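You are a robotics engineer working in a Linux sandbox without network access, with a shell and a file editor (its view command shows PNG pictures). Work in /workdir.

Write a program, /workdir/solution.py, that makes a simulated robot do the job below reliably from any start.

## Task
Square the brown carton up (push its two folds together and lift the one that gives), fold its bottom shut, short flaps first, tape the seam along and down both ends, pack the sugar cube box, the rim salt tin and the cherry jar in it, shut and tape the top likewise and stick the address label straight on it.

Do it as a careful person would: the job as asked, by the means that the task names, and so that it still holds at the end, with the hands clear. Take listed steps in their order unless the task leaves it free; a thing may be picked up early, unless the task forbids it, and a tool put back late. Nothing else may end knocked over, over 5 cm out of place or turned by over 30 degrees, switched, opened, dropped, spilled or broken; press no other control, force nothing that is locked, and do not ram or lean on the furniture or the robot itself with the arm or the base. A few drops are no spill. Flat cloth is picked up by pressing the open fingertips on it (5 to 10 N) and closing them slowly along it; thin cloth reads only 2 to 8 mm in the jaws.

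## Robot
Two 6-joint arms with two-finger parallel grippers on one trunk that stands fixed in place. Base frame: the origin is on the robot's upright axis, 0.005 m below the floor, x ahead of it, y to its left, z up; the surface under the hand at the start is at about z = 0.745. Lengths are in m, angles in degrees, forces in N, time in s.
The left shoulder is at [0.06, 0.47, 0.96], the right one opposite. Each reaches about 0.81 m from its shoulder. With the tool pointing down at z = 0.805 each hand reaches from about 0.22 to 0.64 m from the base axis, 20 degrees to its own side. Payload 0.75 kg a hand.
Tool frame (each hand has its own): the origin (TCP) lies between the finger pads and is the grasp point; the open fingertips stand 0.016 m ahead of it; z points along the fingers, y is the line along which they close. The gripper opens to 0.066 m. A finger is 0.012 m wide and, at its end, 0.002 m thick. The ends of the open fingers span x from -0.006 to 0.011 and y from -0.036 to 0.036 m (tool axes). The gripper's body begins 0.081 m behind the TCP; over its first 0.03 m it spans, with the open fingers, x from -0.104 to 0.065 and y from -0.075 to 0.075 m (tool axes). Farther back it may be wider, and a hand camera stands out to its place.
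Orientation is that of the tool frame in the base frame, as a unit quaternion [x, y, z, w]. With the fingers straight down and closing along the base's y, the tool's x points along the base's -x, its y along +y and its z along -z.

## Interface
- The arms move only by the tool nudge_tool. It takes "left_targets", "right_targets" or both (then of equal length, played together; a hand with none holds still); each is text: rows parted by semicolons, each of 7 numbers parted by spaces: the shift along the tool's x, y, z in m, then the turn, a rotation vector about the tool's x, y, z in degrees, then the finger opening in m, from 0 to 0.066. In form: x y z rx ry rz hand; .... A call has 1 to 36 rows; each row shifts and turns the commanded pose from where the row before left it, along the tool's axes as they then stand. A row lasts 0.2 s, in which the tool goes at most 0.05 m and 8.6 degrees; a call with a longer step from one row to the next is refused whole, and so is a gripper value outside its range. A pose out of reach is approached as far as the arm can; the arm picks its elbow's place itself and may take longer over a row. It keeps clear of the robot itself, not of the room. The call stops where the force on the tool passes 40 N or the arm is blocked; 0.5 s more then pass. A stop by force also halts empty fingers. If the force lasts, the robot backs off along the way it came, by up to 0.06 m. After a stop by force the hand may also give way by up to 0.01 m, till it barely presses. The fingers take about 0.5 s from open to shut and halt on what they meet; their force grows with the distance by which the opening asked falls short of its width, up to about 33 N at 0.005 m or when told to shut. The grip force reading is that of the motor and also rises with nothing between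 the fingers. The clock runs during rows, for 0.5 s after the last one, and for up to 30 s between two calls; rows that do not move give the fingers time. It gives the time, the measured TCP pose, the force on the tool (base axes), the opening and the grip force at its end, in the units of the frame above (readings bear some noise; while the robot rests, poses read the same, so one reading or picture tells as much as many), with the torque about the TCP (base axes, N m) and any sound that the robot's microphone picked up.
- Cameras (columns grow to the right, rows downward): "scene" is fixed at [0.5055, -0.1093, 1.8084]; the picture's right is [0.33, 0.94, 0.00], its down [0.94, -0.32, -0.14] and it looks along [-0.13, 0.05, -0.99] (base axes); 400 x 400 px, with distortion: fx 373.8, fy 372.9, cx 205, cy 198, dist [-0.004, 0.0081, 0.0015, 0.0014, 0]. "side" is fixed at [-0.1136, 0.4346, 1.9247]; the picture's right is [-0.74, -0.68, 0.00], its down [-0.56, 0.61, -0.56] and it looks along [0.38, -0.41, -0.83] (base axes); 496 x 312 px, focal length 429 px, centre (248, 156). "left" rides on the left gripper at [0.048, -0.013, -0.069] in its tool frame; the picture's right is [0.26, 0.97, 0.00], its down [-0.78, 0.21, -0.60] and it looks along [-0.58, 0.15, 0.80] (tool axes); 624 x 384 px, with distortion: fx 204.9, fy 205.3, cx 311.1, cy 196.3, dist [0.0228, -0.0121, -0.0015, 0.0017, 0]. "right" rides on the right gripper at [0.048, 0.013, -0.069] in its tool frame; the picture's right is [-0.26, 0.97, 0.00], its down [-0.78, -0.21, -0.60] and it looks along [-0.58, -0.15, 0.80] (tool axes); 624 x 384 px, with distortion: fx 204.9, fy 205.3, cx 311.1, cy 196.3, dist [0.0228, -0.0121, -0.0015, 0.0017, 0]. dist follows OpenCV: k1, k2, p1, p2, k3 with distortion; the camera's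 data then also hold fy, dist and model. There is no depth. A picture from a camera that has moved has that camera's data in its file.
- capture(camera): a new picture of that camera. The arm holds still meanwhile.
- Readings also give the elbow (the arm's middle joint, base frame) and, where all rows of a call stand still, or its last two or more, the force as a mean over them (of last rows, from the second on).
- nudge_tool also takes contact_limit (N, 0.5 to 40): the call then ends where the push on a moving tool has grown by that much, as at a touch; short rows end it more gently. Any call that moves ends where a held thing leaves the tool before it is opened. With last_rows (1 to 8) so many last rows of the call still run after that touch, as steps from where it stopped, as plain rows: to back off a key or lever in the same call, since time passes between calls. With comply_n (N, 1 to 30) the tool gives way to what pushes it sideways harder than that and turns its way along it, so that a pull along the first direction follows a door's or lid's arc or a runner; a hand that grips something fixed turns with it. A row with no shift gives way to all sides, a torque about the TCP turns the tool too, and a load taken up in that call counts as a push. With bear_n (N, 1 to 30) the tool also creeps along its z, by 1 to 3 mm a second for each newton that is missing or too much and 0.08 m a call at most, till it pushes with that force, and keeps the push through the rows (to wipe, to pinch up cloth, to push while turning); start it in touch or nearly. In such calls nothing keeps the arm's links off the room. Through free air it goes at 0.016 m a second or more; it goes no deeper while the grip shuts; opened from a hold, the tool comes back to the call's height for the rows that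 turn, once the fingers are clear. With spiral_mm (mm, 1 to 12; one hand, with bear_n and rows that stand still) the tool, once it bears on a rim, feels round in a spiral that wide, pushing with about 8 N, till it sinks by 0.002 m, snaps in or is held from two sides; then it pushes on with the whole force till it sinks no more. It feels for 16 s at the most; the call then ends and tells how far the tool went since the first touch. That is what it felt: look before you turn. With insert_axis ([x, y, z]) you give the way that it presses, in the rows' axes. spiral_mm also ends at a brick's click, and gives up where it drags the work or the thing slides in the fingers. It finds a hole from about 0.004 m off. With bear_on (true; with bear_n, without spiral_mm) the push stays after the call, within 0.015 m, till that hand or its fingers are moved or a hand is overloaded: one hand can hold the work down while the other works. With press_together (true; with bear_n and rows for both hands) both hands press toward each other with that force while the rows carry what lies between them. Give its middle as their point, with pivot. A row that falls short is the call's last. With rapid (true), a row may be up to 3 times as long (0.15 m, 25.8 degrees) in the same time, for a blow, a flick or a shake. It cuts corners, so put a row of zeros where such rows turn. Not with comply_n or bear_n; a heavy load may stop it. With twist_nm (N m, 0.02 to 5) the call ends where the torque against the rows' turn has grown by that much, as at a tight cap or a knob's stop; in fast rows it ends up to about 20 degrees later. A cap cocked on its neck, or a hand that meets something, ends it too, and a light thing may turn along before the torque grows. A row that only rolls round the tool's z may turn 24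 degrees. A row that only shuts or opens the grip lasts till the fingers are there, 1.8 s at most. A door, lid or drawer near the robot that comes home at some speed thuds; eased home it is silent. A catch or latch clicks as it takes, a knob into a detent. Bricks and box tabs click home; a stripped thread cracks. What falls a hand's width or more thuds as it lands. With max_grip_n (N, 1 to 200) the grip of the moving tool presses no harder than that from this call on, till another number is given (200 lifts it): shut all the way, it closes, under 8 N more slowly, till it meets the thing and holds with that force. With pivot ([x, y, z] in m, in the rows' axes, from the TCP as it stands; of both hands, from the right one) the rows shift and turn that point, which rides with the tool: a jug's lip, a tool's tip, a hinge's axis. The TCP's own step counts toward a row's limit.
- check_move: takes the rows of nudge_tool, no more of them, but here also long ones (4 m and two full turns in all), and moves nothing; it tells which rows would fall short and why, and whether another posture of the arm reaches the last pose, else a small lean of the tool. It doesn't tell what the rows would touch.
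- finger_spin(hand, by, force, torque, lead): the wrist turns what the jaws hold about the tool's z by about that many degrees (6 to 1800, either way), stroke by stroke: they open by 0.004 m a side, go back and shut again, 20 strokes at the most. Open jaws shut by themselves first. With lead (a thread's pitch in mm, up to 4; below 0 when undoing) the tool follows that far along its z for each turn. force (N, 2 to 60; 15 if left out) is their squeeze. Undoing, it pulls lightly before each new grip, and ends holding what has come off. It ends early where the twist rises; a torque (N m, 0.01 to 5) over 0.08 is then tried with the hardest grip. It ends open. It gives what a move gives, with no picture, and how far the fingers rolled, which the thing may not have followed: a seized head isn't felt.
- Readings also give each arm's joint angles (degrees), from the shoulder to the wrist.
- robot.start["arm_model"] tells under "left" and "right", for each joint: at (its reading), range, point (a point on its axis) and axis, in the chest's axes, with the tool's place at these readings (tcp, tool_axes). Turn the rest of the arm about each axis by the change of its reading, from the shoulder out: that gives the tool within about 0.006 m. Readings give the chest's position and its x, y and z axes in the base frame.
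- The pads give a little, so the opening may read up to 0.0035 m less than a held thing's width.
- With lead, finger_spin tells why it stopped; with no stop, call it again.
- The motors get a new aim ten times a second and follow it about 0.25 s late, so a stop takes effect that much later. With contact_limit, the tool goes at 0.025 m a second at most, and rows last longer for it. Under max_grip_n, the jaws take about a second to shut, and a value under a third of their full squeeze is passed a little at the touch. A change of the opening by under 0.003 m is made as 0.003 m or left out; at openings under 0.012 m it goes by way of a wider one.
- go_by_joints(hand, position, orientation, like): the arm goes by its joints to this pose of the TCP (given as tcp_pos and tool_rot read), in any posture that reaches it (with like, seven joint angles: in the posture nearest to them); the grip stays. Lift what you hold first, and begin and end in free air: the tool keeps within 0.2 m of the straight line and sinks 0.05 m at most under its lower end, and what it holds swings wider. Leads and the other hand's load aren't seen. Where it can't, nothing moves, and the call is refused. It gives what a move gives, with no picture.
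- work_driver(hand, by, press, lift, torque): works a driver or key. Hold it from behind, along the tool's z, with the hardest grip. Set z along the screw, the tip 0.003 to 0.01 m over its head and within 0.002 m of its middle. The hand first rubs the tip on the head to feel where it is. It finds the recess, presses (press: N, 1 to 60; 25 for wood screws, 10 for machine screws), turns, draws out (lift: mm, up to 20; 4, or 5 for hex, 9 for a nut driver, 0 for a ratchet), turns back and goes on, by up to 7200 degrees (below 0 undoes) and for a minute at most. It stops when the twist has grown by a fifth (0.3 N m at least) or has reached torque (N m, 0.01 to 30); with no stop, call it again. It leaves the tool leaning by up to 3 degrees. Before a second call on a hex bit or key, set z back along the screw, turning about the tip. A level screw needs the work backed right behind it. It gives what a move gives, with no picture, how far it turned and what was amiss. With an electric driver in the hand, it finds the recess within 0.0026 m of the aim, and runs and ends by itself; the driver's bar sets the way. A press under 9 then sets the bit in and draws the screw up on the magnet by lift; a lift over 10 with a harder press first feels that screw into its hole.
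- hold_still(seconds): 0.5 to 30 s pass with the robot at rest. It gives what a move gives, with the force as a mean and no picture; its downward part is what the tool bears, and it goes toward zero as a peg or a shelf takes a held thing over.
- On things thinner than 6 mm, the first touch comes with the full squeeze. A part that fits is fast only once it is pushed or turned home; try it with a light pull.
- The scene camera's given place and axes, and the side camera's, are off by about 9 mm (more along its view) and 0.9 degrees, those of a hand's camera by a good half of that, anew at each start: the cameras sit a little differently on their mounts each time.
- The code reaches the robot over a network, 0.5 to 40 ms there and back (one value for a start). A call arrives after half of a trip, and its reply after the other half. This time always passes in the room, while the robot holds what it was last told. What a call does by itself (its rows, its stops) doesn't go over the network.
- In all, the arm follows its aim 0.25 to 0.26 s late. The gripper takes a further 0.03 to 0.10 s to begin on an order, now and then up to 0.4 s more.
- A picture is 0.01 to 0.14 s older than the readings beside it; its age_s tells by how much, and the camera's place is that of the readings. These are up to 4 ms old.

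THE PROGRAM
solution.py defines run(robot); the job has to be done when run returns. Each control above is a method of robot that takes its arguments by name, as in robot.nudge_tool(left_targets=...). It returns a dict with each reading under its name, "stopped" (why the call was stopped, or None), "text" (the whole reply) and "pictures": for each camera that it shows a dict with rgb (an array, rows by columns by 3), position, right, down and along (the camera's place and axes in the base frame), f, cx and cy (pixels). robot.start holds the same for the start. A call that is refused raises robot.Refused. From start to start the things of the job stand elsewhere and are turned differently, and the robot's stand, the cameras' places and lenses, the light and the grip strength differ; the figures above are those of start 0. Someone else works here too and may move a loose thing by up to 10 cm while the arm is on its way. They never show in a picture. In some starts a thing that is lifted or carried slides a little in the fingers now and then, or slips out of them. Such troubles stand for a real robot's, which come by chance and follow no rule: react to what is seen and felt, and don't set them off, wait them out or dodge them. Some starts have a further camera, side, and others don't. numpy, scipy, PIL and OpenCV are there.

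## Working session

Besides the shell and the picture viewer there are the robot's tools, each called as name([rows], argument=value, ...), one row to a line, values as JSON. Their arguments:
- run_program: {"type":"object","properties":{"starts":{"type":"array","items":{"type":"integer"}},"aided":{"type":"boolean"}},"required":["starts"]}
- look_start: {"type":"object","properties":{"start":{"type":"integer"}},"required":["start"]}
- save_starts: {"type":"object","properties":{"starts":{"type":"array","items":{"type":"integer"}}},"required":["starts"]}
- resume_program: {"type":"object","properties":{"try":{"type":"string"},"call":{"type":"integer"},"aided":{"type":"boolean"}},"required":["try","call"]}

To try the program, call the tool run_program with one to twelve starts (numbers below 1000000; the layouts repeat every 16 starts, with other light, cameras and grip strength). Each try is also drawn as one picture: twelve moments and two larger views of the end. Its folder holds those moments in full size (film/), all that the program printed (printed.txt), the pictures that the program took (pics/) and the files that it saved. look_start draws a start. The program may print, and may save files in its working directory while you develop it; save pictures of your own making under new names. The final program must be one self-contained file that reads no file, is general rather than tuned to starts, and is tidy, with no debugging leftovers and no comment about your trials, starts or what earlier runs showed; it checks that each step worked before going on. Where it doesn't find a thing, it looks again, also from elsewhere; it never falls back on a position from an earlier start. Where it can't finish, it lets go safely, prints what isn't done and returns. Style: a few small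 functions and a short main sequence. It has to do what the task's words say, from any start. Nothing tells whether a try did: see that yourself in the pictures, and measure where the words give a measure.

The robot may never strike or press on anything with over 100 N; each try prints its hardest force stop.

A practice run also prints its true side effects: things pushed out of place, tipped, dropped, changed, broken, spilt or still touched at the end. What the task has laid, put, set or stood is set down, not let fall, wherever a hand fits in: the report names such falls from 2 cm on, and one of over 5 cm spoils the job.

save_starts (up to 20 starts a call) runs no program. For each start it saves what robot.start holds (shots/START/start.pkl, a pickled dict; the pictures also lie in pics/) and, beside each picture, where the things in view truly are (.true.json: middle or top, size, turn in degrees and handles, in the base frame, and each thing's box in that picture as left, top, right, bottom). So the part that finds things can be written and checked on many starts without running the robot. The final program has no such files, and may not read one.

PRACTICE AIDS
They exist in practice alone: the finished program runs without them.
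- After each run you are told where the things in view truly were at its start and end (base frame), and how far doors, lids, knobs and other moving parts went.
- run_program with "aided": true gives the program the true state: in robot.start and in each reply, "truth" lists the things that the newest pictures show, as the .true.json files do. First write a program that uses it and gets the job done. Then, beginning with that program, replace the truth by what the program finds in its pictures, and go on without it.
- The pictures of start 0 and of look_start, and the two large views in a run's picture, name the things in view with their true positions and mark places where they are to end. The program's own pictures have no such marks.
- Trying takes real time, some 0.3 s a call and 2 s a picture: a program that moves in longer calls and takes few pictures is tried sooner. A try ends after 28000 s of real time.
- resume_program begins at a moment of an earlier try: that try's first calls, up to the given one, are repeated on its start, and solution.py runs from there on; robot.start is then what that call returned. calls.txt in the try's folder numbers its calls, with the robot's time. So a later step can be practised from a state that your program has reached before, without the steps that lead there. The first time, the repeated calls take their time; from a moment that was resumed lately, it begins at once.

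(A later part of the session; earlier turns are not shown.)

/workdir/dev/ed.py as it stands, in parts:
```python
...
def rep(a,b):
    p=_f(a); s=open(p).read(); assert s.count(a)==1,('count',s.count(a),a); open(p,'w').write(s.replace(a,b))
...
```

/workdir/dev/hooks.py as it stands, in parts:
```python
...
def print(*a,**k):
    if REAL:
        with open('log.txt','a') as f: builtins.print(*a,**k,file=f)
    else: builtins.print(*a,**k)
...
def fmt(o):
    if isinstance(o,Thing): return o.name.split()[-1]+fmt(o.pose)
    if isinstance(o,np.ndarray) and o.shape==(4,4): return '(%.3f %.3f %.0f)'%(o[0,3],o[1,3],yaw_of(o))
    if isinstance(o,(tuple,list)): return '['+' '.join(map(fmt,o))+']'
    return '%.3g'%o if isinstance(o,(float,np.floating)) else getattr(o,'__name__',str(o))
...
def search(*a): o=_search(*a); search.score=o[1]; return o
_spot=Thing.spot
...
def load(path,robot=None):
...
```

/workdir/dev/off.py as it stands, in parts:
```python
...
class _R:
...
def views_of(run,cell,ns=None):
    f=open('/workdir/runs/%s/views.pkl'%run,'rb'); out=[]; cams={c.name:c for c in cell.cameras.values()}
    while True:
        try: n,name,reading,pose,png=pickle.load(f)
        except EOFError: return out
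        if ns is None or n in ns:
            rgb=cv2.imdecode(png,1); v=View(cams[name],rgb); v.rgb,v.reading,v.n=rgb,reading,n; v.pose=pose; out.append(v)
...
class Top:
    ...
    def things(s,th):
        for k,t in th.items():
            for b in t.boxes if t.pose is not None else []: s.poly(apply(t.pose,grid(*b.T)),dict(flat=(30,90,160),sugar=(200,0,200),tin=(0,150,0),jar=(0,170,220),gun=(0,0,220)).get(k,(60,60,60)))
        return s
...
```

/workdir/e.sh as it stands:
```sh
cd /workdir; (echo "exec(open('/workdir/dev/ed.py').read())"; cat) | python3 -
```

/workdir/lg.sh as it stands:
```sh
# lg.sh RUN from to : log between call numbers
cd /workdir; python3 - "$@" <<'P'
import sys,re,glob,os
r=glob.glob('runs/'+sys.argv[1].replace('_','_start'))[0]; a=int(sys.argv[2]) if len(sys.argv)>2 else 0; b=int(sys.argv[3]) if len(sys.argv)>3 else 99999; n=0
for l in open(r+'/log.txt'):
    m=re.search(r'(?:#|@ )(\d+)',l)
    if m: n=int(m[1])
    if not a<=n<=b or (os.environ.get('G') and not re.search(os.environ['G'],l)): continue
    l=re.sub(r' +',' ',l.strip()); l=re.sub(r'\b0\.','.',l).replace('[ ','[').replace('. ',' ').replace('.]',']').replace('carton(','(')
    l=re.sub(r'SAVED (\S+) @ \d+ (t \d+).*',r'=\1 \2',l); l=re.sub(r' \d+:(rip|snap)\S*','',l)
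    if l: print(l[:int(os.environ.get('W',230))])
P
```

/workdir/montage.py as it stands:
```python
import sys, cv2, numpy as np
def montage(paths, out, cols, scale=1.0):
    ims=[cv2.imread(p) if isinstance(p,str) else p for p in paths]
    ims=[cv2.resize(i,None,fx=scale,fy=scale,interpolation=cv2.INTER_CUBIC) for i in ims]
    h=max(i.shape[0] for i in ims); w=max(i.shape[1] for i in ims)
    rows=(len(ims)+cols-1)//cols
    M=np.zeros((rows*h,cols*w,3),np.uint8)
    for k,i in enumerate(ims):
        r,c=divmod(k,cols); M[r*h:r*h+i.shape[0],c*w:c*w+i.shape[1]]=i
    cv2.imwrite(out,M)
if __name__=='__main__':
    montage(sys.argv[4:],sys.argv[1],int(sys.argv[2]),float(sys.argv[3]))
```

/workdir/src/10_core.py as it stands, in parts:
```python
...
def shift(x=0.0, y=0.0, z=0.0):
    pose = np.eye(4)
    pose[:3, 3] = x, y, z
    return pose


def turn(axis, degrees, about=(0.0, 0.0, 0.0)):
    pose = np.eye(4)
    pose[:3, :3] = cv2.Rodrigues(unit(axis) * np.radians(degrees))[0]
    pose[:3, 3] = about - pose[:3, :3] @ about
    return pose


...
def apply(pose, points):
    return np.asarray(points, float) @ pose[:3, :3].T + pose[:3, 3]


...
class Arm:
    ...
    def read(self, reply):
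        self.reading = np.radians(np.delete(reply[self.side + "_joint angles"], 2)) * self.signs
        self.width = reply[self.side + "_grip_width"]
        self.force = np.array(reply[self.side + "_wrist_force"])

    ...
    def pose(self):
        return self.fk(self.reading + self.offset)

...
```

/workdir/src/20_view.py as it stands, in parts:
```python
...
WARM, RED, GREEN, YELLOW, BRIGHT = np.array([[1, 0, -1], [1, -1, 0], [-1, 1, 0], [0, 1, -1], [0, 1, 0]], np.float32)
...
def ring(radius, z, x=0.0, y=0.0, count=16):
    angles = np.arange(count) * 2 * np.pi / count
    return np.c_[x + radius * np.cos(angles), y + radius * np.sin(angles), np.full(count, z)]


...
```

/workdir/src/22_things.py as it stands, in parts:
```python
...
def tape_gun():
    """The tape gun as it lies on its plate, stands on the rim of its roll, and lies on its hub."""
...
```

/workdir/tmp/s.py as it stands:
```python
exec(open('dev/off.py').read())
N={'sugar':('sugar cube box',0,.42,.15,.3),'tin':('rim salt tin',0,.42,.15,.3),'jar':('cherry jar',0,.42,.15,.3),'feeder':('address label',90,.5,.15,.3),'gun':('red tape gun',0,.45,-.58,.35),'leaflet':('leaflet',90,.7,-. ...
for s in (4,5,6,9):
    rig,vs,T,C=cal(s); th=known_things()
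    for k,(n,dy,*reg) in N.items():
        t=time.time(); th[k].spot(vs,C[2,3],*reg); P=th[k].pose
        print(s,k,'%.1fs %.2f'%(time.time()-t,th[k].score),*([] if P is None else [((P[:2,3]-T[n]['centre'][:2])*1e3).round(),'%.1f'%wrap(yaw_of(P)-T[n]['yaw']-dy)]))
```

```bash
cd /workdir; W=260 sh lg.sh 147_277 369 560 | grep -v "^#.*LOC" | sed 's/?room_to_tape[^;]*; //; s/?shove_gun[^;]*; //' | cut -c1-170 | head -50
```

```text
=rec376 t 590
plan move_it_away 0s room 15 [(.467 -.522 20)]
plan remove 0s room 15 [shove_gun gun(.467 -.522 50) (.467 -.522 20) 90 0]
spot gun .94 (.464 -.522 49) [-26 26] 0
plan shove_gun 0s room 15 [gun(.467 -.522 20) (.443 -.456 20) 60 180 80 -.101]
spot gun .91 (.463 -.514 21) [-10 37] 1
spot gun .37 (.433 -.589 25) [-58 -5] -5
spot gun .71 (.429 -.592 23) [-62 -8] -7
spot gun .36 (.319 -.631 62) [-172 -47] 32
plan shove_gun 0s room 15 [gun(.429 -.592 23) (.401 -.527 23) 90 0 48 -.048]
spot gun .97 (.425 -.604 16) [1 11] -5
spot gun .90 (.444 -.596 -5) [7 3] 1
?take_gun 0s [gun(.444 -.596 -5)] room 15; spot gun .94 (.439 -.598 -6) [2 1] -0
#435 gun believed [9 - 21] -15.0 true [4 -4 18] in -1.5 out -16.0 w 21.8
plan run_tape 0s room 15 [(.399 -.178 -43) 118 0]
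#442 gun believed [8 - 17] -16.5 true [11 -1 19] in -.8 out -17.0 w 21.8
#444 run_ta r[- -1 -6] err [-2 -6 -3] yaw -.2 roll 0 tilt .0 th 92 fl 89 89 90 90 | 0 ? 1 ?
#449 run_ta r[2 -3 11] err [-2 -6 -3] yaw -.1 roll 0 tilt .1 th 92 fl 90 90 90 90 | 0 ? 1 0
#453 run_ta l[-  3] err [-2 -6 -3] yaw -.1 roll 0 tilt -.0 th 92 fl 90 90 90 90 | 0 ? ? 0
#459 run_ta r[-6 -4 1] err [-2 -5 -3] yaw -.3 roll -0 tilt -.0 th 92 fl 90 90 90 90 | 0 ? ? 0
#462 run_ta r[1 -2 -3] err [-2 -5 -3] yaw -.2 roll -0 tilt .0 th 92 fl 90 90 90 90 | 0 ? ? 0
#464 run_ta r[-  -4] err [-2 -5 -3] yaw -.2 roll 0 tilt -.0 th 92 fl 90 90 90 90 | 0 ? ? 0
#468 run_ta l[ 2 -4] err [-2 -6 -3] yaw -.4 roll -0 tilt -.0 th 92 fl 90 90 90 90 | 0 ? ? 0
shows .98
=tape484 t 834
spot gun .89 (.448 -.603 -7) [6 3] 0
plan remove 0s room 15 [shove_gun gun(.448 -.603 -7) (.664 -.624 28) 60 180]
spot gun .95 (.448 -.606 -8) [6 ] -1
spot gun .96 (.664 -.627 28) [4 ] 1
=return_gun503 t 871
```

View /workdir/runs/147_start277/film.png

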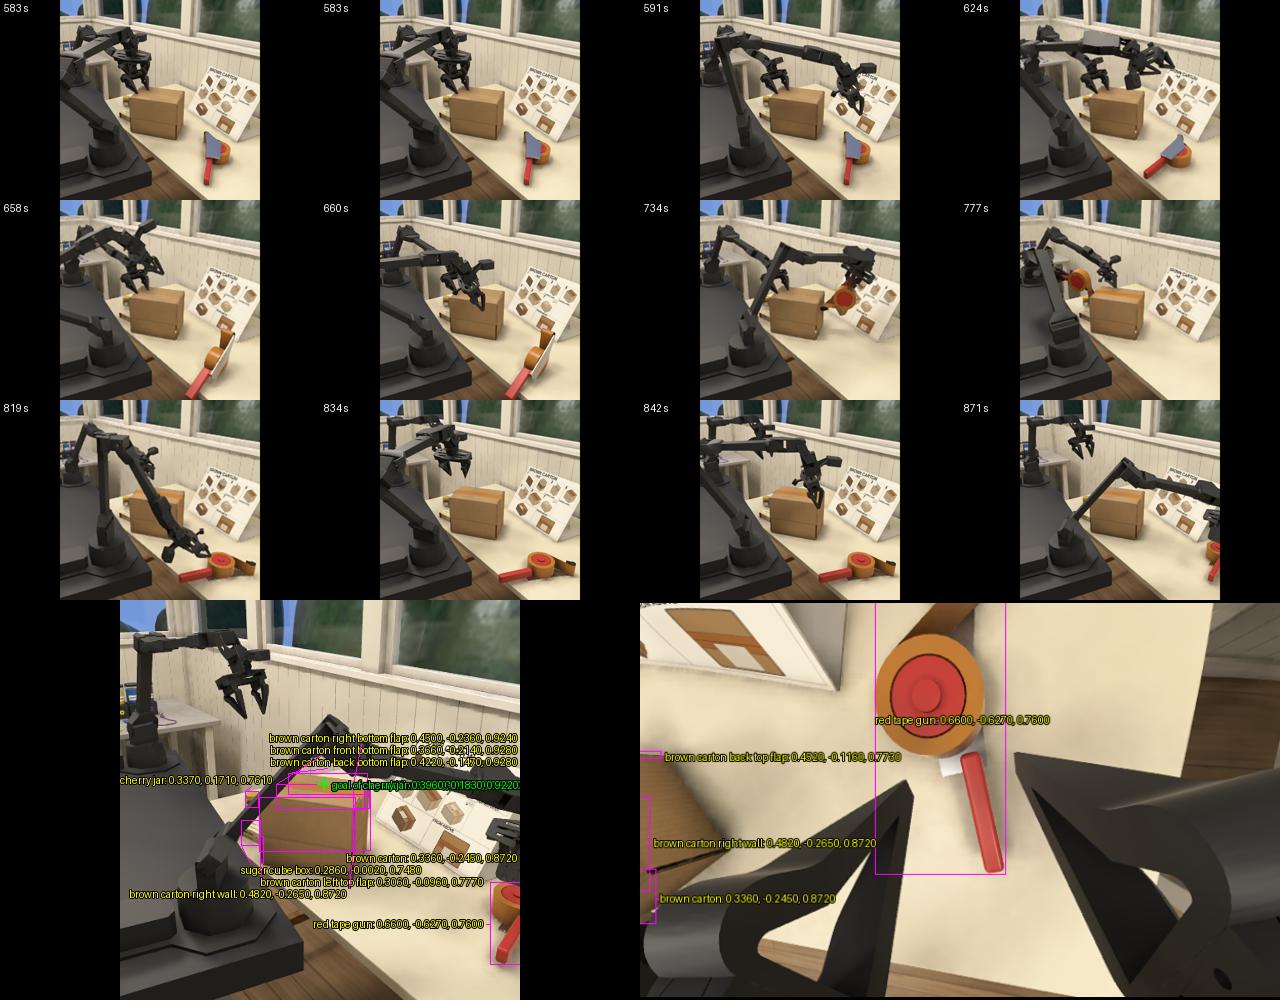

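```bash
cd /workdir && cat > tmp/g3.py <<'E'
exec(open('dev/off.py').read())
for k in list(range(280,291))+[294]:
    run='143_start%d'%k
    f=glob.glob('runs/%s/return_gun*.pkl'%run)[0]; c=load(f[5:-4],_R()); n0=int(glob.glob('runs/%s/label*.pkl'%run)[0].split('label')[1][:-4])
    P=tape_gun().postures; print(k,end=' ')
    for vs,near,r in ((views_of(run,c,range(n0,n0+10))[:2],c.gun_home[:3,3],.1),):
        for p in P:
            s=_spot(p,vs,near,r); print('%.2f'%search.score,end=' ')
    print()
E
python3 tmp/g3.py; grep -h -o "spot gun [0-9.]*" runs/143_*/log.txt | awk '{print $3}' | sort | head -5 | tr '\n' ' '; cat src/10_core.py
```

```text
280 0.83 0.57 0.33 
281 0.66 0.46 0.21 
282 0.82 0.75 0.31 
283 0.74 0.53 0.24 
284 0.69 0.49 0.28 
285 0.47 0.46 0.25 
286 0.48 0.46 0.18 
287 0.72 0.45 0.23 
288 0.72 0.46 0.20 
289 0.47 0.47 0.19 
290 0.84 0.55 0.33 
294 0.47 0.46 0.19 
0.47 0.47 0.47 0.48 0.56 """Erects a flat carton, tapes its bottom, packs three goods, tapes its top and labels it."""
import contextlib
import copy
import itertools
from functools import cached_property

import cv2
import numpy as np
from numpy.lib.stride_tricks import sliding_window_view
from scipy.optimize import least_squares
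from scipy.spatial.transform import Rotation

X, Y, Z = np.eye(3)
OPEN = 0.066
CLEAR = 1.16


class Failed(Exception):
    """A step did not work."""


class Cramped(Failed):
    """A motion was not begun, for lack of room."""


def require(condition, complaint):
    if not condition:
        raise Failed(complaint)


# ---------------------------------------------------------------- geometry

def unit(v):
    return np.asarray(v, float) / np.linalg.norm(v)


def shift(x=0.0, y=0.0, z=0.0):
    pose = np.eye(4)
    pose[:3, 3] = x, y, z
    return pose


def turn(axis, degrees, about=(0.0, 0.0, 0.0)):
    pose = np.eye(4)
    pose[:3, :3] = cv2.Rodrigues(unit(axis) * np.radians(degrees))[0]
    pose[:3, 3] = about - pose[:3, :3] @ about
    return pose


def twist(six):
    """The pose given by a shift and a rotation vector."""
    pose = shift(*six[:3])
    pose[:3, :3] = cv2.Rodrigues(np.array(six[3:], float))[0]
    return pose


def place(x, y, z, yaw):
    return shift(x, y, z) @ turn(Z, yaw)


def inverse(pose):
    return np.linalg.inv(pose)


def apply(pose, points):
    return np.asarray(points, float) @ pose[:3, :3].T + pose[:3, 3]


def rotvec(pose):
    return Rotation.from_matrix(pose[:3, :3]).as_rotvec()


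def yaw_of(pose):
    return np.degrees(np.arctan2(pose[1, 0], pose[0, 0]))


def roll_of(pose):
    return np.degrees(np.arctan2(pose[2, 1], pose[2, 2]))


def heading(yaw, dip=0.0):
    """Unit vector with this bearing that points so many degrees below level."""
    yaw, dip = np.radians([yaw, dip])
    return np.array([np.cos(yaw) * np.cos(dip), np.sin(yaw) * np.cos(dip), -np.sin(dip)])


def tool(point, yaw, dip, roll=0.0):
    """Tool pose whose fingers point along heading(yaw, dip); at roll 0 they close level."""
    return shift(*point) @ turn(Z, yaw) @ turn(Y, 90 + dip) @ turn(Z, roll)


def tips(point, yaw, dip, roll=0.0):
    """As tool, but the point is where the fingertips end."""
    return tool(point, yaw, dip, roll) @ shift(z=-0.016)


def between(a, b, share):
    pose = a @ twist(np.r_[0, 0, 0, rotvec(inverse(a) @ b) * share])
    pose[:3, 3] = a[:3, 3] + share * (b[:3, 3] - a[:3, 3])
    return pose


def alike(pose, other):
    """A level pose, turned half round if that brings it nearer to another."""
    return pose @ turn(Z, 180 * (pose[:3, 0] @ other[:3, 0] < 0))


def apart(a, b):
    """Distance and angle between two poses."""
    step = inverse(a) @ b
    return np.linalg.norm(step[:3, 3]), np.degrees(np.linalg.norm(rotvec(step)))


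def divide(starts, routes, step, degrees):
    """Cuts routes of equal length into the same number of short straight steps."""
    fine = [[] for _ in routes]
    for goals in zip(*routes):
        count = 1 + int(max(max(np.divide(apart(a, b), (step, degrees))) for a, b in zip(starts, goals)))
        for poses, a, b in zip(fine, starts, goals):
            poses += [between(a, b, (i + 1) / count) for i in range(count)]
        starts = goals
    return fine


def grid(*axes):
    return np.stack(np.meshgrid(*axes, indexing="ij"), -1).reshape(-1, len(axes))


def around(pose, xs, ys, yaws=(0,)):
    """Poses shifted and turned from a pose in all these ways, the nearest first."""
    changes = sorted(grid(xs, ys, yaws), key=lambda change: np.linalg.norm(change * (1, 1, 0.003)))
    return [shift(x, y) @ turn(Z, yaw, pose[:3, 3]) @ pose for x, y, yaw in changes]


def span(reach, pitch):
    return np.arange(-reach, reach + pitch / 2, pitch)


# ---------------------------------------------------------------- arms

UPPER_ARM, FOREARM, HAND = np.array([0.05955, 0.0, 0.3]), 0.3, 0.1997
JOINT_LOW = np.radians([-170, -98, 12, -171, -101, -171])
JOINT_HIGH = np.radians([170, 69.5, 161, 171, 122, 171])
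PUSHING_ELBOW = np.radians(52)
FRICTION = np.radians([0.17, 1.12, 0.55, 0.2, 0.25, 0.2])
SAG = np.radians([0, 0.2, 0.125, 0.8, 0.45, 0])
STIFFNESS = np.array([160.0, 230.0, 400.0, 72.0, 110.0, 20.0])
FINGER_BALLS = np.array([(side * x, radius, z, radius) for side in (-1, 1) for x, z, radius in
                         ((0.005, 0.014, 0.002), (0.007, -0.004, 0.005), (0.01, -0.024, 0.009), (0.017, -0.054, 0.014))])
HAND_BALLS = [(x, y, -0.09, 0.015) for x in (-0.01, 0.01) for y in (-0.06, -0.03, 0.03, 0.06)] + [
    (0.054, -0.013, -0.084, 0.015), (0.054, 0.013, -0.084, 0.015), (-0.085, 0, -0.117, 0.03),
    (-0.005, 0, -0.125, 0.033), (-0.005, 0, -0.165, 0.033), (0, 0, -0.2, 0.035)]
NO_LOAD = 0.0, np.zeros((1, 4))


def spin(axis, angle):
    c, s = np.cos(angle), np.sin(angle)
    return np.array([[[1, 0, 0], [0, c, -s], [0, s, c]],
                     [[c, 0, s], [0, 1, 0], [-s, 0, c]],
                     [[c, -s, 0], [s, c, 0], [0, 0, 1]]][axis])


class Arm:
    """Kinematics and servo model of one arm. Joint angles are true ones: reading plus offset.

    Its load is a mass and balls (x, y, z, radius) in the tool's frame, the first at the centre of gravity."""

    def __init__(self, side, start):
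        self.side = side
        self.signs = np.array([-1, 1, 1, -1, 1, -1]) if side == "left" else np.ones(6)
        self.shoulder = np.add(start["chest position"], start["arm_model"][side]["point"][1])
        self.offset = np.zeros(6)
        self.load, self.cargo, self.held, self.taken = NO_LOAD, None, None, None
        self.grip = OPEN
        self.read(start)
        self.restart()

    def read(self, reply):
        self.reading = np.radians(np.delete(reply[self.side + "_joint angles"], 2)) * self.signs
        self.width = reply[self.side + "_grip_width"]
        self.force = np.array(reply[self.side + "_wrist_force"])

    def restart(self):
        self.sent, self.goal = self.fk(self.reading), self.reading.copy()
        self.drift, self.push = np.zeros(6), np.zeros(3)

    @property
    def q(self):
        return self.goal + self.offset

    @property
    def aim(self):
        return self.fk(self.q)

    @property
    def pose(self):
        return self.fk(self.reading + self.offset)

    @property
    def lag(self):
        return (self.aim - self.pose)[:3, 3]

    @property
    def lost_load(self):
        return self.load is not NO_LOAD and self.width < self.grip + 0.005

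    def chain(self, q):
        """Tool pose, a point on each joint's axis, and the axes."""
        waist = spin(2, q[0])
        elbow = self.shoulder + waist @ spin(1, q[1]) @ UPPER_ARM
        fore = waist @ spin(1, q[1] + q[2] - np.pi / 2)
        wrist = elbow + FOREARM * fore[:, 0]
        hand = fore @ spin(0, q[3]) @ spin(1, q[4])
        pose = shift(*(wrist + HAND * hand[:, 0]))
        pose[:3, :3] = hand @ spin(0, q[5]) @ spin(1, np.pi / 2)
        points = np.array([self.shoulder, self.shoulder, elbow, wrist, wrist, wrist])
        return pose, points, np.array([Z, waist[:, 1], waist[:, 1], fore[:, 0], hand[:, 1], hand[:, 0]])

    def fk(self, q):
        return self.chain(q)[0]

    def balls(self, q):
        """Balls that fill the forearm, the hand and its load."""
        pose, points, _ = self.chain(q)
        finger = FINGER_BALLS + (0, self.grip / 2, 0, 0)
        balls = np.vstack([finger, finger * (1, -1, 1, 1), HAND_BALLS, self.load[1]])
        forearm = np.linspace(points[3], points[2], 8)[1:5]
        return np.r_[np.c_[apply(pose, balls[:, :3]), balls[:, 3]], np.c_[forearm, [0.028] * 4]]

    def leeway(self, path):
        """About how far the hand could stray from a path before a joint reached its end or the wrist came straight."""
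        q = np.array(path) - self.offset
        bend = np.min(q[:, 4] * np.sign(q[0, 4])) - 0.06
        return min(0.2 * np.min([q - JOINT_LOW, JOINT_HIGH - q]), 0.2 * bend,
                   1 - np.cos((q[:, 2].min() - JOINT_LOW[2]) / 2))

    def postures(self, pose):
        """The joint angles that give a pose, with the wrist bent either way."""
        wrist = pose[:3, 3] - HAND * pose[:3, 2] - self.shoulder
        out, span, upper = np.hypot(*wrist[:2]), np.linalg.norm(wrist), np.linalg.norm(UPPER_ARM)
        if not 0.1 < span < upper + FOREARM:
            return []
        lean = np.arctan2(out, wrist[2]) - np.arccos((upper ** 2 + span ** 2 - FOREARM ** 2) / (2 * upper * span))
        a, b = np.arctan2(wrist[1], wrist[0]), lean - np.arctan2(UPPER_ARM[0], UPPER_ARM[2])
        c = (np.arctan2(out - upper * np.sin(lean), wrist[2] - upper * np.cos(lean)) - b) % (2 * np.pi)
        m = (spin(2, a) @ spin(1, b + c - np.pi / 2)).T @ pose[:3, :3] @ spin(1, -np.pi / 2)
        both = np.array([[a, b, c, np.arctan2(s * m[1, 0], -s * m[2, 0]), s * np.arccos(np.clip(m[0, 0], -1, 1)),
                          np.arctan2(s * m[0, 1], s * m[0, 2])] for s in (1, -1)])
        return [q for q in both if np.all((q - self.offset > JOINT_LOW) & (q - self.offset < JOINT_HIGH))]

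    def ik(self, pose, near=None):
        """The posture for a pose that continues from `near`; None if there is none."""
        near = self.q if near is None else near
        return next((q for q in self.postures(pose) if abs(q[3] - near[3]) < np.pi / 2 and abs(q[5] - near[5]) < 2), None)

    def follows(self, q, route):
        """Whether the arm can go along the whole route from posture q."""
        for pose in divide([self.fk(q)], [route], 0.05, 12)[0]:
            q = self.ik(pose, q)
            if q is None:
                return False
        return True

    def entry(self, route):
        """The nearest posture from which the whole route can be followed."""
        for q in sorted(self.postures(route[0]), key=lambda q: np.abs(q - self.q).sum()):
            if self.follows(q, route):
                return q
        raise Failed("the %s arm does not reach" % self.side)

    def climb(self, q, height):
        """Postures that take the hand from q straight up to a height, with the wrist held stiff."""
        path = [q]
        for _ in range(25):
            pose, points, axes = self.chain(path[-1])
            rise = min(height - min(pose[2, 3], points[3, 2]), 0.035)
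            if rise < 0.005:
                break
            rates = np.cross(axes[:3], pose[:3, 3] - points[:3])
            change = np.linalg.solve(rates @ rates.T + 0.001 * np.eye(3), rates @ Z * rise)
            path.append(np.clip(path[-1] + np.r_[change, 0, 0, 0], JOINT_LOW + self.offset, JOINT_HIGH + self.offset))
        return path

    def order(self, q):
        """The pose to command so that the joints come to rest at q despite friction and weight."""
        pose, points, axes = self.chain(q)
        elbow, wrist = points[2], points[3]
        links = [(0.79, 0.25 * self.shoulder + 0.75 * elbow, 2), (0.73, 0.38 * elbow + 0.62 * wrist, 3),
                 (0.67, apply(pose, [-0.01, 0, -0.114]), 6)]

        def torque(mass, centre, joints=6):
            return 9.81 * mass * np.sum(np.cross(points - centre, Z) * axes, 1) * (np.arange(6) < joints)

        self.drift = np.clip(self.drift + (q - self.q) / np.radians(0.1), -1, 1)
        self.goal = q - self.offset
        strain = torque(self.load[0], apply(pose, self.load[1][0, :3])) - np.cross(axes, pose[:3, 3] - points) @ self.push
        sag = SAG * sum(torque(*link) for link in links) + strain / STIFFNESS
        return self.fk(np.minimum(self.goal + self.drift * FRICTION - sag, JOINT_HIGH + 0.007))

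    def rows(self, order, count):
        """Rows of nudge_tool that take the commanded pose to `order`."""
        start, rows = self.sent, []
        for i in range(count):
            step = inverse(self.sent) @ between(start, order, (i + 1) / count)
            rows.append(" ".join("%.6f" % v for v in (*step[:3, 3], *np.degrees(rotvec(step)), self.grip)))
            self.sent = self.sent @ step
        return rows


class Rig:
    """Both arms, moved in true base coordinates."""

    def __init__(self, robot):
        self.robot = robot
        self.arms = self.left, self.right = Arm("left", robot.start), Arm("right", robot.start)

    def note(self, reply):
        for arm in self.arms:
            arm.read(reply)
        return reply

    def wait(self):
        self.note(self.robot.hold_still(seconds=0.5))

    def send(self, paths, gently=False, **options):
        """Has the robot run joint paths together, gently in slow, short bursts. False if it stops short."""
        rows, burst = {arm: [] for arm in paths}, 3 if gently else 36
        for i in range(max(map(len, paths.values()))):
            goals = {arm: path[min(i, len(path) - 1)] for arm, path in paths.items()}
            swing = max(np.abs(q - arm.q).max() for arm, q in goals.items()) / np.radians(10)
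            orders = {arm: arm.order(q) for arm, q in goals.items()}
            count = 1 + int(max(swing, *(max(np.divide(apart(arm.sent, orders[arm]), (0.049, 8.5))) for arm in paths)))
            for arm in paths:
                rows[arm] += arm.rows(orders[arm], count * (1 + gently))
        for i in range(0, max(map(len, rows.values())), burst):
            targets = {arm.side + "_targets": ";".join(rows[arm][i:i + burst]) for arm in paths}
            reply = self.note(self.robot.nudge_tool(**targets, **options))
            if reply["stopped"] or "out of reach" in reply["text"]:
                return False
        return True

    def play(self, paths, **options):
        """Runs joint paths together. After a stop, which mere friction can cause, it goes on gently while it gets on."""
        stalls = []
        while not self.send(paths, bool(stalls), **options):
            paths = {arm: paths.get(arm, [arm.q]) for arm in self.arms}
            for arm in self.arms:
                self.resync(arm)
            require(not any(arm.lost_load for arm in paths), "something has slipped out of the fingers")
            headway = max(np.argmin(np.abs(np.subtract(path, arm.q)).sum(1)) for arm, path in paths.items())
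            stalls.append(headway < 1 + all(arm.goal[2] > PUSHING_ELBOW for arm in paths))
            require(sum(stalls) < 4, "a move was cut short")
            paths = {arm: path[min(headway, len(path) - 1):] for arm, path in paths.items()}

    def jump(self, arm, q):
        """Lets the robot find its own way to a posture. False if it finds none."""
        before = arm.goal, arm.drift
        pose = arm.order(q)
        try:
            self.note(self.robot.go_by_joints(hand=arm.side, position=pose[:3, 3].tolist(),
                                              orientation=Rotation.from_matrix(pose[:3, :3]).as_quat().tolist(),
                                              like=np.insert(np.degrees(arm.goal) * arm.signs, 2, 0).tolist()))
        except self.robot.Refused:
            arm.goal, arm.drift = before
            return False
        arm.sent = pose
        return True

    def resync(self, arm):
        """Makes the commanded pose known, where the arm now stands."""
        push = arm.push
        arm.restart()
        self.jump(arm, arm.q)
        if push.any():
            arm.push = push
            self.send({arm: [arm.q]})

    def trace(self, routes, step, degrees):
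        """Joint paths that take each tool along straight lines through its list of poses."""
        paths = {arm: [arm.q] for arm in routes}
        for arm, poses in zip(routes, divide([arm.aim for arm in routes], list(routes.values()), step, degrees)):
            for pose in poses:
                paths[arm].append(arm.ik(pose, paths[arm][-1]))
                if paths[arm][-1] is None:
                    raise Failed("the %s arm does not reach" % arm.side)
        return {arm: path[1:] + path[-1:] for arm, path in paths.items()}

    def move(self, routes, step=0.01, degrees=5.0):
        self.play(self.trace(routes, step, degrees))

    def swing(self, goals, degrees=6.0):
        """Takes each arm to its joint angles by turning all joints evenly."""
        count = 1 + int(max(np.abs(q - arm.q).max() for arm, q in goals.items()) / np.radians(degrees))
        self.play({arm: [*np.linspace(arm.q, q, count + 1)[1:], q] for arm, q in goals.items()})

    def rise(self, *arms, height=CLEAR):
        self.play({arm: arm.climb(arm.q, height) for arm in arms})

    def park(self, arm):
        """Takes a hand out of the other's way."""
        self.rise(arm)
        self.swing({arm: arm.q * (0, 1, 1, 1, 1, 1)})

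    def enter(self, routes, height=CLEAR):
        """Brings each hand to the first pose of its route, in a posture that suits all of it."""
        self.descend({arm: arm.entry(route) for arm, route in routes.items()}, height)

    def descend(self, goals, height=CLEAR):
        """Takes each arm to its joint angles from above."""
        self.rise(*goals, height=height)
        descents = {arm: arm.climb(q, height)[::-1] for arm, q in goals.items()}
        for arm, path in descents.items():
            if path[0][4] * arm.q[4] > 0.05 or not self.jump(arm, path[0]):
                self.swing({arm: path[0]})
        self.play(descents)

    def settle(self, arm):
        """Makes up for what a hand has come to rest beside its aim."""
        require(arm.lag[2] > -0.015, "the fingers have landed on something")
        self.move({arm: [shift(*arm.lag[:2]) @ arm.aim]})

    def jaws(self, arm, width, force=200):
        arm.grip = width
        self.play({arm: [arm.q] * 3}, max_grip_n=force)

    def bear(self, arm, newtons):
        """Has a hand press down where it stands, until told otherwise."""
        for arm.push in np.linspace(arm.push, -newtons * Z, 3)[1:]:
            self.move({arm: [arm.aim]})
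```

```bash
cd /workdir && cat > tmp/g4.py <<'E'
exec(open('dev/off.py').read())
c=load('146_start277/fail',_R()); z=c.gun_home[2,3]
V={v.n:v for v in views_of('146_start277',c)}
D=[('rim',[V[n] for n in S],np.r_[near,z],.15 if len(S)>1 else .06) for S,near in [(s,(.44,-.6)) for s in ([405,406],[411],[417,418],[457])]+[(s,(.405,-.484)) for s in ([522,523],[528])]]
D+=[('hub',[V[n] for n in S],np.r_[near,z],.15) for S,near in [([375,376],(.47,-.52)),([481,482],(.38,-.49))]]
c=load('144_start277/rec362',_R()); vs=views_of('144_start277',c,range(337,362)); print([(v.n,v.camera.name) for v in vs],fmt(c.things['gun'].pose))
D+=[('rim',vs[:2],c.things['gun'].pose[:3,3],.15)]
for k in (280,282,285,289,294):
    run='143_start%d'%k
    f=glob.glob('runs/%s/return_gun*.pkl'%run)[0]; c=load(f[5:-4],_R()); n0=int(glob.glob('runs/%s/label*.pkl'%run)[0].split('label')[1][:-4])
    D.append(('flat',views_of(run,c,range(n0,n0+10))[:2],c.gun_home[:3,3],.1))
P=tape_gun().postures
def row(name,p):
    o=[]
    for _,vs,near,r in D: _spot(p,vs,near,r); o.append('%.2f'%search.score)
    print('%-8s'%name,*o,flush=True)
print(' '*8,*['%-4s'%d[0] for d in D])
for i,p in enumerate(P): row(str(i),p)
tip = shift(0.033, -0.019, 0.055) @ turn(Y, -22) @ turn(X, -90) @ shift(-0.033, -0.008, -0.029)
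def stripe(points, inner, outer): return [np.r_[points - y * Y, points + y * Y] for y in (inner, outer)]
rim = apply(tip, ring(0.05, 0.029, 0.036, 0.008, 32)[20:30]); m=list(P[1].marks)
P[1].marks=m[:2]+[(*stripe(rim,0.018,0.085),YELLOW,.5)]+m[3:]; row('yel',P[1])
P[1].marks=m[:2]+[(*stripe(rim,0.018,0.085),YELLOW,.5),(*stripe(rim,0.018,0.032),None,.4)]+m[3:]; row('yel+edge',P[1])
E
python3 tmp/g4.py
```

```text
[(354, 'right'), (355, 'scene'), (361, 'right')] (0.537 -0.690 47)
         rim  rim  rim  rim  rim  rim  hub  hub  rim  flat flat flat flat flat
0        0.38 0.39 0.34 0.34 0.42 0.39 0.22 0.36 0.39 0.83 0.82 0.47 0.47 0.47
1        0.77 0.96 0.81 0.80 0.91 0.93 0.42 0.40 0.73 0.57 0.75 0.46 0.47 0.46
2        0.36 0.49 0.37 0.48 0.43 0.50 0.48 0.74 0.34 0.33 0.31 0.25 0.19 0.19
yel      0.71 0.91 0.76 0.77 0.86 0.88 0.35 0.32 0.69 0.46 0.59 0.39 0.36 0.43
yel+edge 0.73 0.92 0.78 0.81 0.85 0.89 0.35 0.29 0.65 0.45 0.57 0.38 0.36 0.35
```

```bash
cd /workdir && sh e.sh <<'E'
rep("""                  (*stripe(rim, 0, 0.085), WARM, 0.5), (*stripe(ridge, 0.01, 0.024), None, 0.4)],""",
"""                  (*stripe(rim, 0.018, 0.085), YELLOW, 0.5), (*stripe(rim, 0.018, 0.032), None, 0.4),
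                  (*stripe(ridge, 0.01, 0.024), None, 0.4)],""")
E
awk 'length>124{print FILENAME": "FNR}' src/*.py; cat par.sh po.sh tmp/p.py; timeout 570 sh par.sh tmp/p.py > tmp/o.txt; sh po.sh -1 | cut -c1-200 | tail -30
```

```text
cd /workdir; P=$1; shift; L=${@:-0 1 2 3 4 5 6 7 8 9 10 11 12 13 14 15 23 25 31 33 41 58}; rm -f tmp/o_*.txt; echo $L | tr ' ' '\n' | xargs -P2 -I{} sh -c "python3 $P {} > tmp/o_{}.txt 2>&1"; for k in $L; do cat tmp/o_$k.txt; done
cd /workdir; grep -v "^$" tmp/o.txt | python3 -c "
import sys,re
for blk in sys.stdin.read().split('== ')[1:]:
    k=blk.split()[0]; out=[]
    for it in re.split(r'[;\n]',blk[len(k):]):
        it=it.strip(); m=[int(x) for x in re.findall(r'=(-?\d+)',it)]; t=re.findall(r' (\d+)s ',it)
        if (m and min(m)<${1:-6}) or it.startswith(('FAIL','NO','OK','!')) or 'drag' in it or 'Error' in it or (t and int(t[0])>25): out.append(re.sub(r'\b0\.','.',it)[:130])
    print(k,'; '.join(out))"
exec(open('dev/off.py').read())
_lg=Cell.let_go
def lg(s,*a): print('!RETRY',end='; '); _lg(s,*a)
Cell.let_go=lg
for k in map(int,sys.argv[1:]):
    c=dry(k); print('\n==',k,end=' '); t0=time.time()
    try:
        for _,*fs in JOB:
            for f in fs: attempt(c,f)
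        print('OK %d'%(time.time()-t0))
    except Failed as e: print('FAIL',e,[x.name for x in traceback.extract_tb(e.__traceback__)][1:])
0 NO move_it_away [(.300 .030 90)] move_good=-6 remove=-2; NO move_it_away [(.300 .030 90)] move_good=-6 remove=-2; NO move_it_away [(.300 .030 90)] move_good=-6 remove=-2; OK 53
1 remove 0s [drag_good box(.223 .058 -87) (.300 .030 -90) 0 270 83]; OK 45
2 OK 16
3 OK 48
4 NO move_it_away [(.300 .030 90)] remove=-14 move_good=-13 tin/box=0; OK 41
5 OK 20
6 OK 57
7 NO move_it_away [(.300 .030 90)] table=-21 move_good=-15; NO move_it_away [(.300 .030 90)] table=-21 move_good=-15; NO move_it_away [(.300 .030 90)] table=-21 move_good=-15; OK 29
8 remove 0s [drag_good box(.275 .048 111) (.270 .090 90) 0 90 90]; OK 47
9 OK 33
10 NO move_it_away [(.300 .030 90)] move_good=-3 tin/box=0 remove=0; remove 0s [drag_good box(.253 .182 -98) (.300 .060 -90) 0 90 90] base/r15=9; OK 94
11 OK 25
12 OK 18
13 NO move_it_away [(.300 .030 90)] move_good=-31 remove=-14 carton/box=-8; NO move_it_away [(.300 .030 0)] move_good=-14 remove=-9 box/box=0 carton/box=9; NO move_it_away [(.300 .030 0)] move_good=-1
14 ?stand_it_up 88s no; remove 0s [drag_good box(.240 .155 -91) (.270 .120 -90) 0 90 90] base/r15=9; OK 130
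15 NO move_it_away [(.300 .030 90)] move_good=-14 remove=-2; NO move_it_away [(.300 .030 90)] move_good=-14 remove=-2; remove 0s [drag_good box(.459 .177 112) (.300 .090 90) 0 270 83]; OK 37
23 OK 43
25 OK 28
31 ?stand_it_up 67s no; NO move_it_away [(.300 .030 90)] table=-28 move_good=-15 remove=-14; NO move_it_away [(.300 .030 90)] table=-28 move_good=-15 remove=-14; NO move_it_away [(.300 .030 90)] table
33 OK 18
41 !ARMS ('run_tape', 130) 6; !ARMS ('run_tape', 131) 9; OK 21
58 OK 43
```

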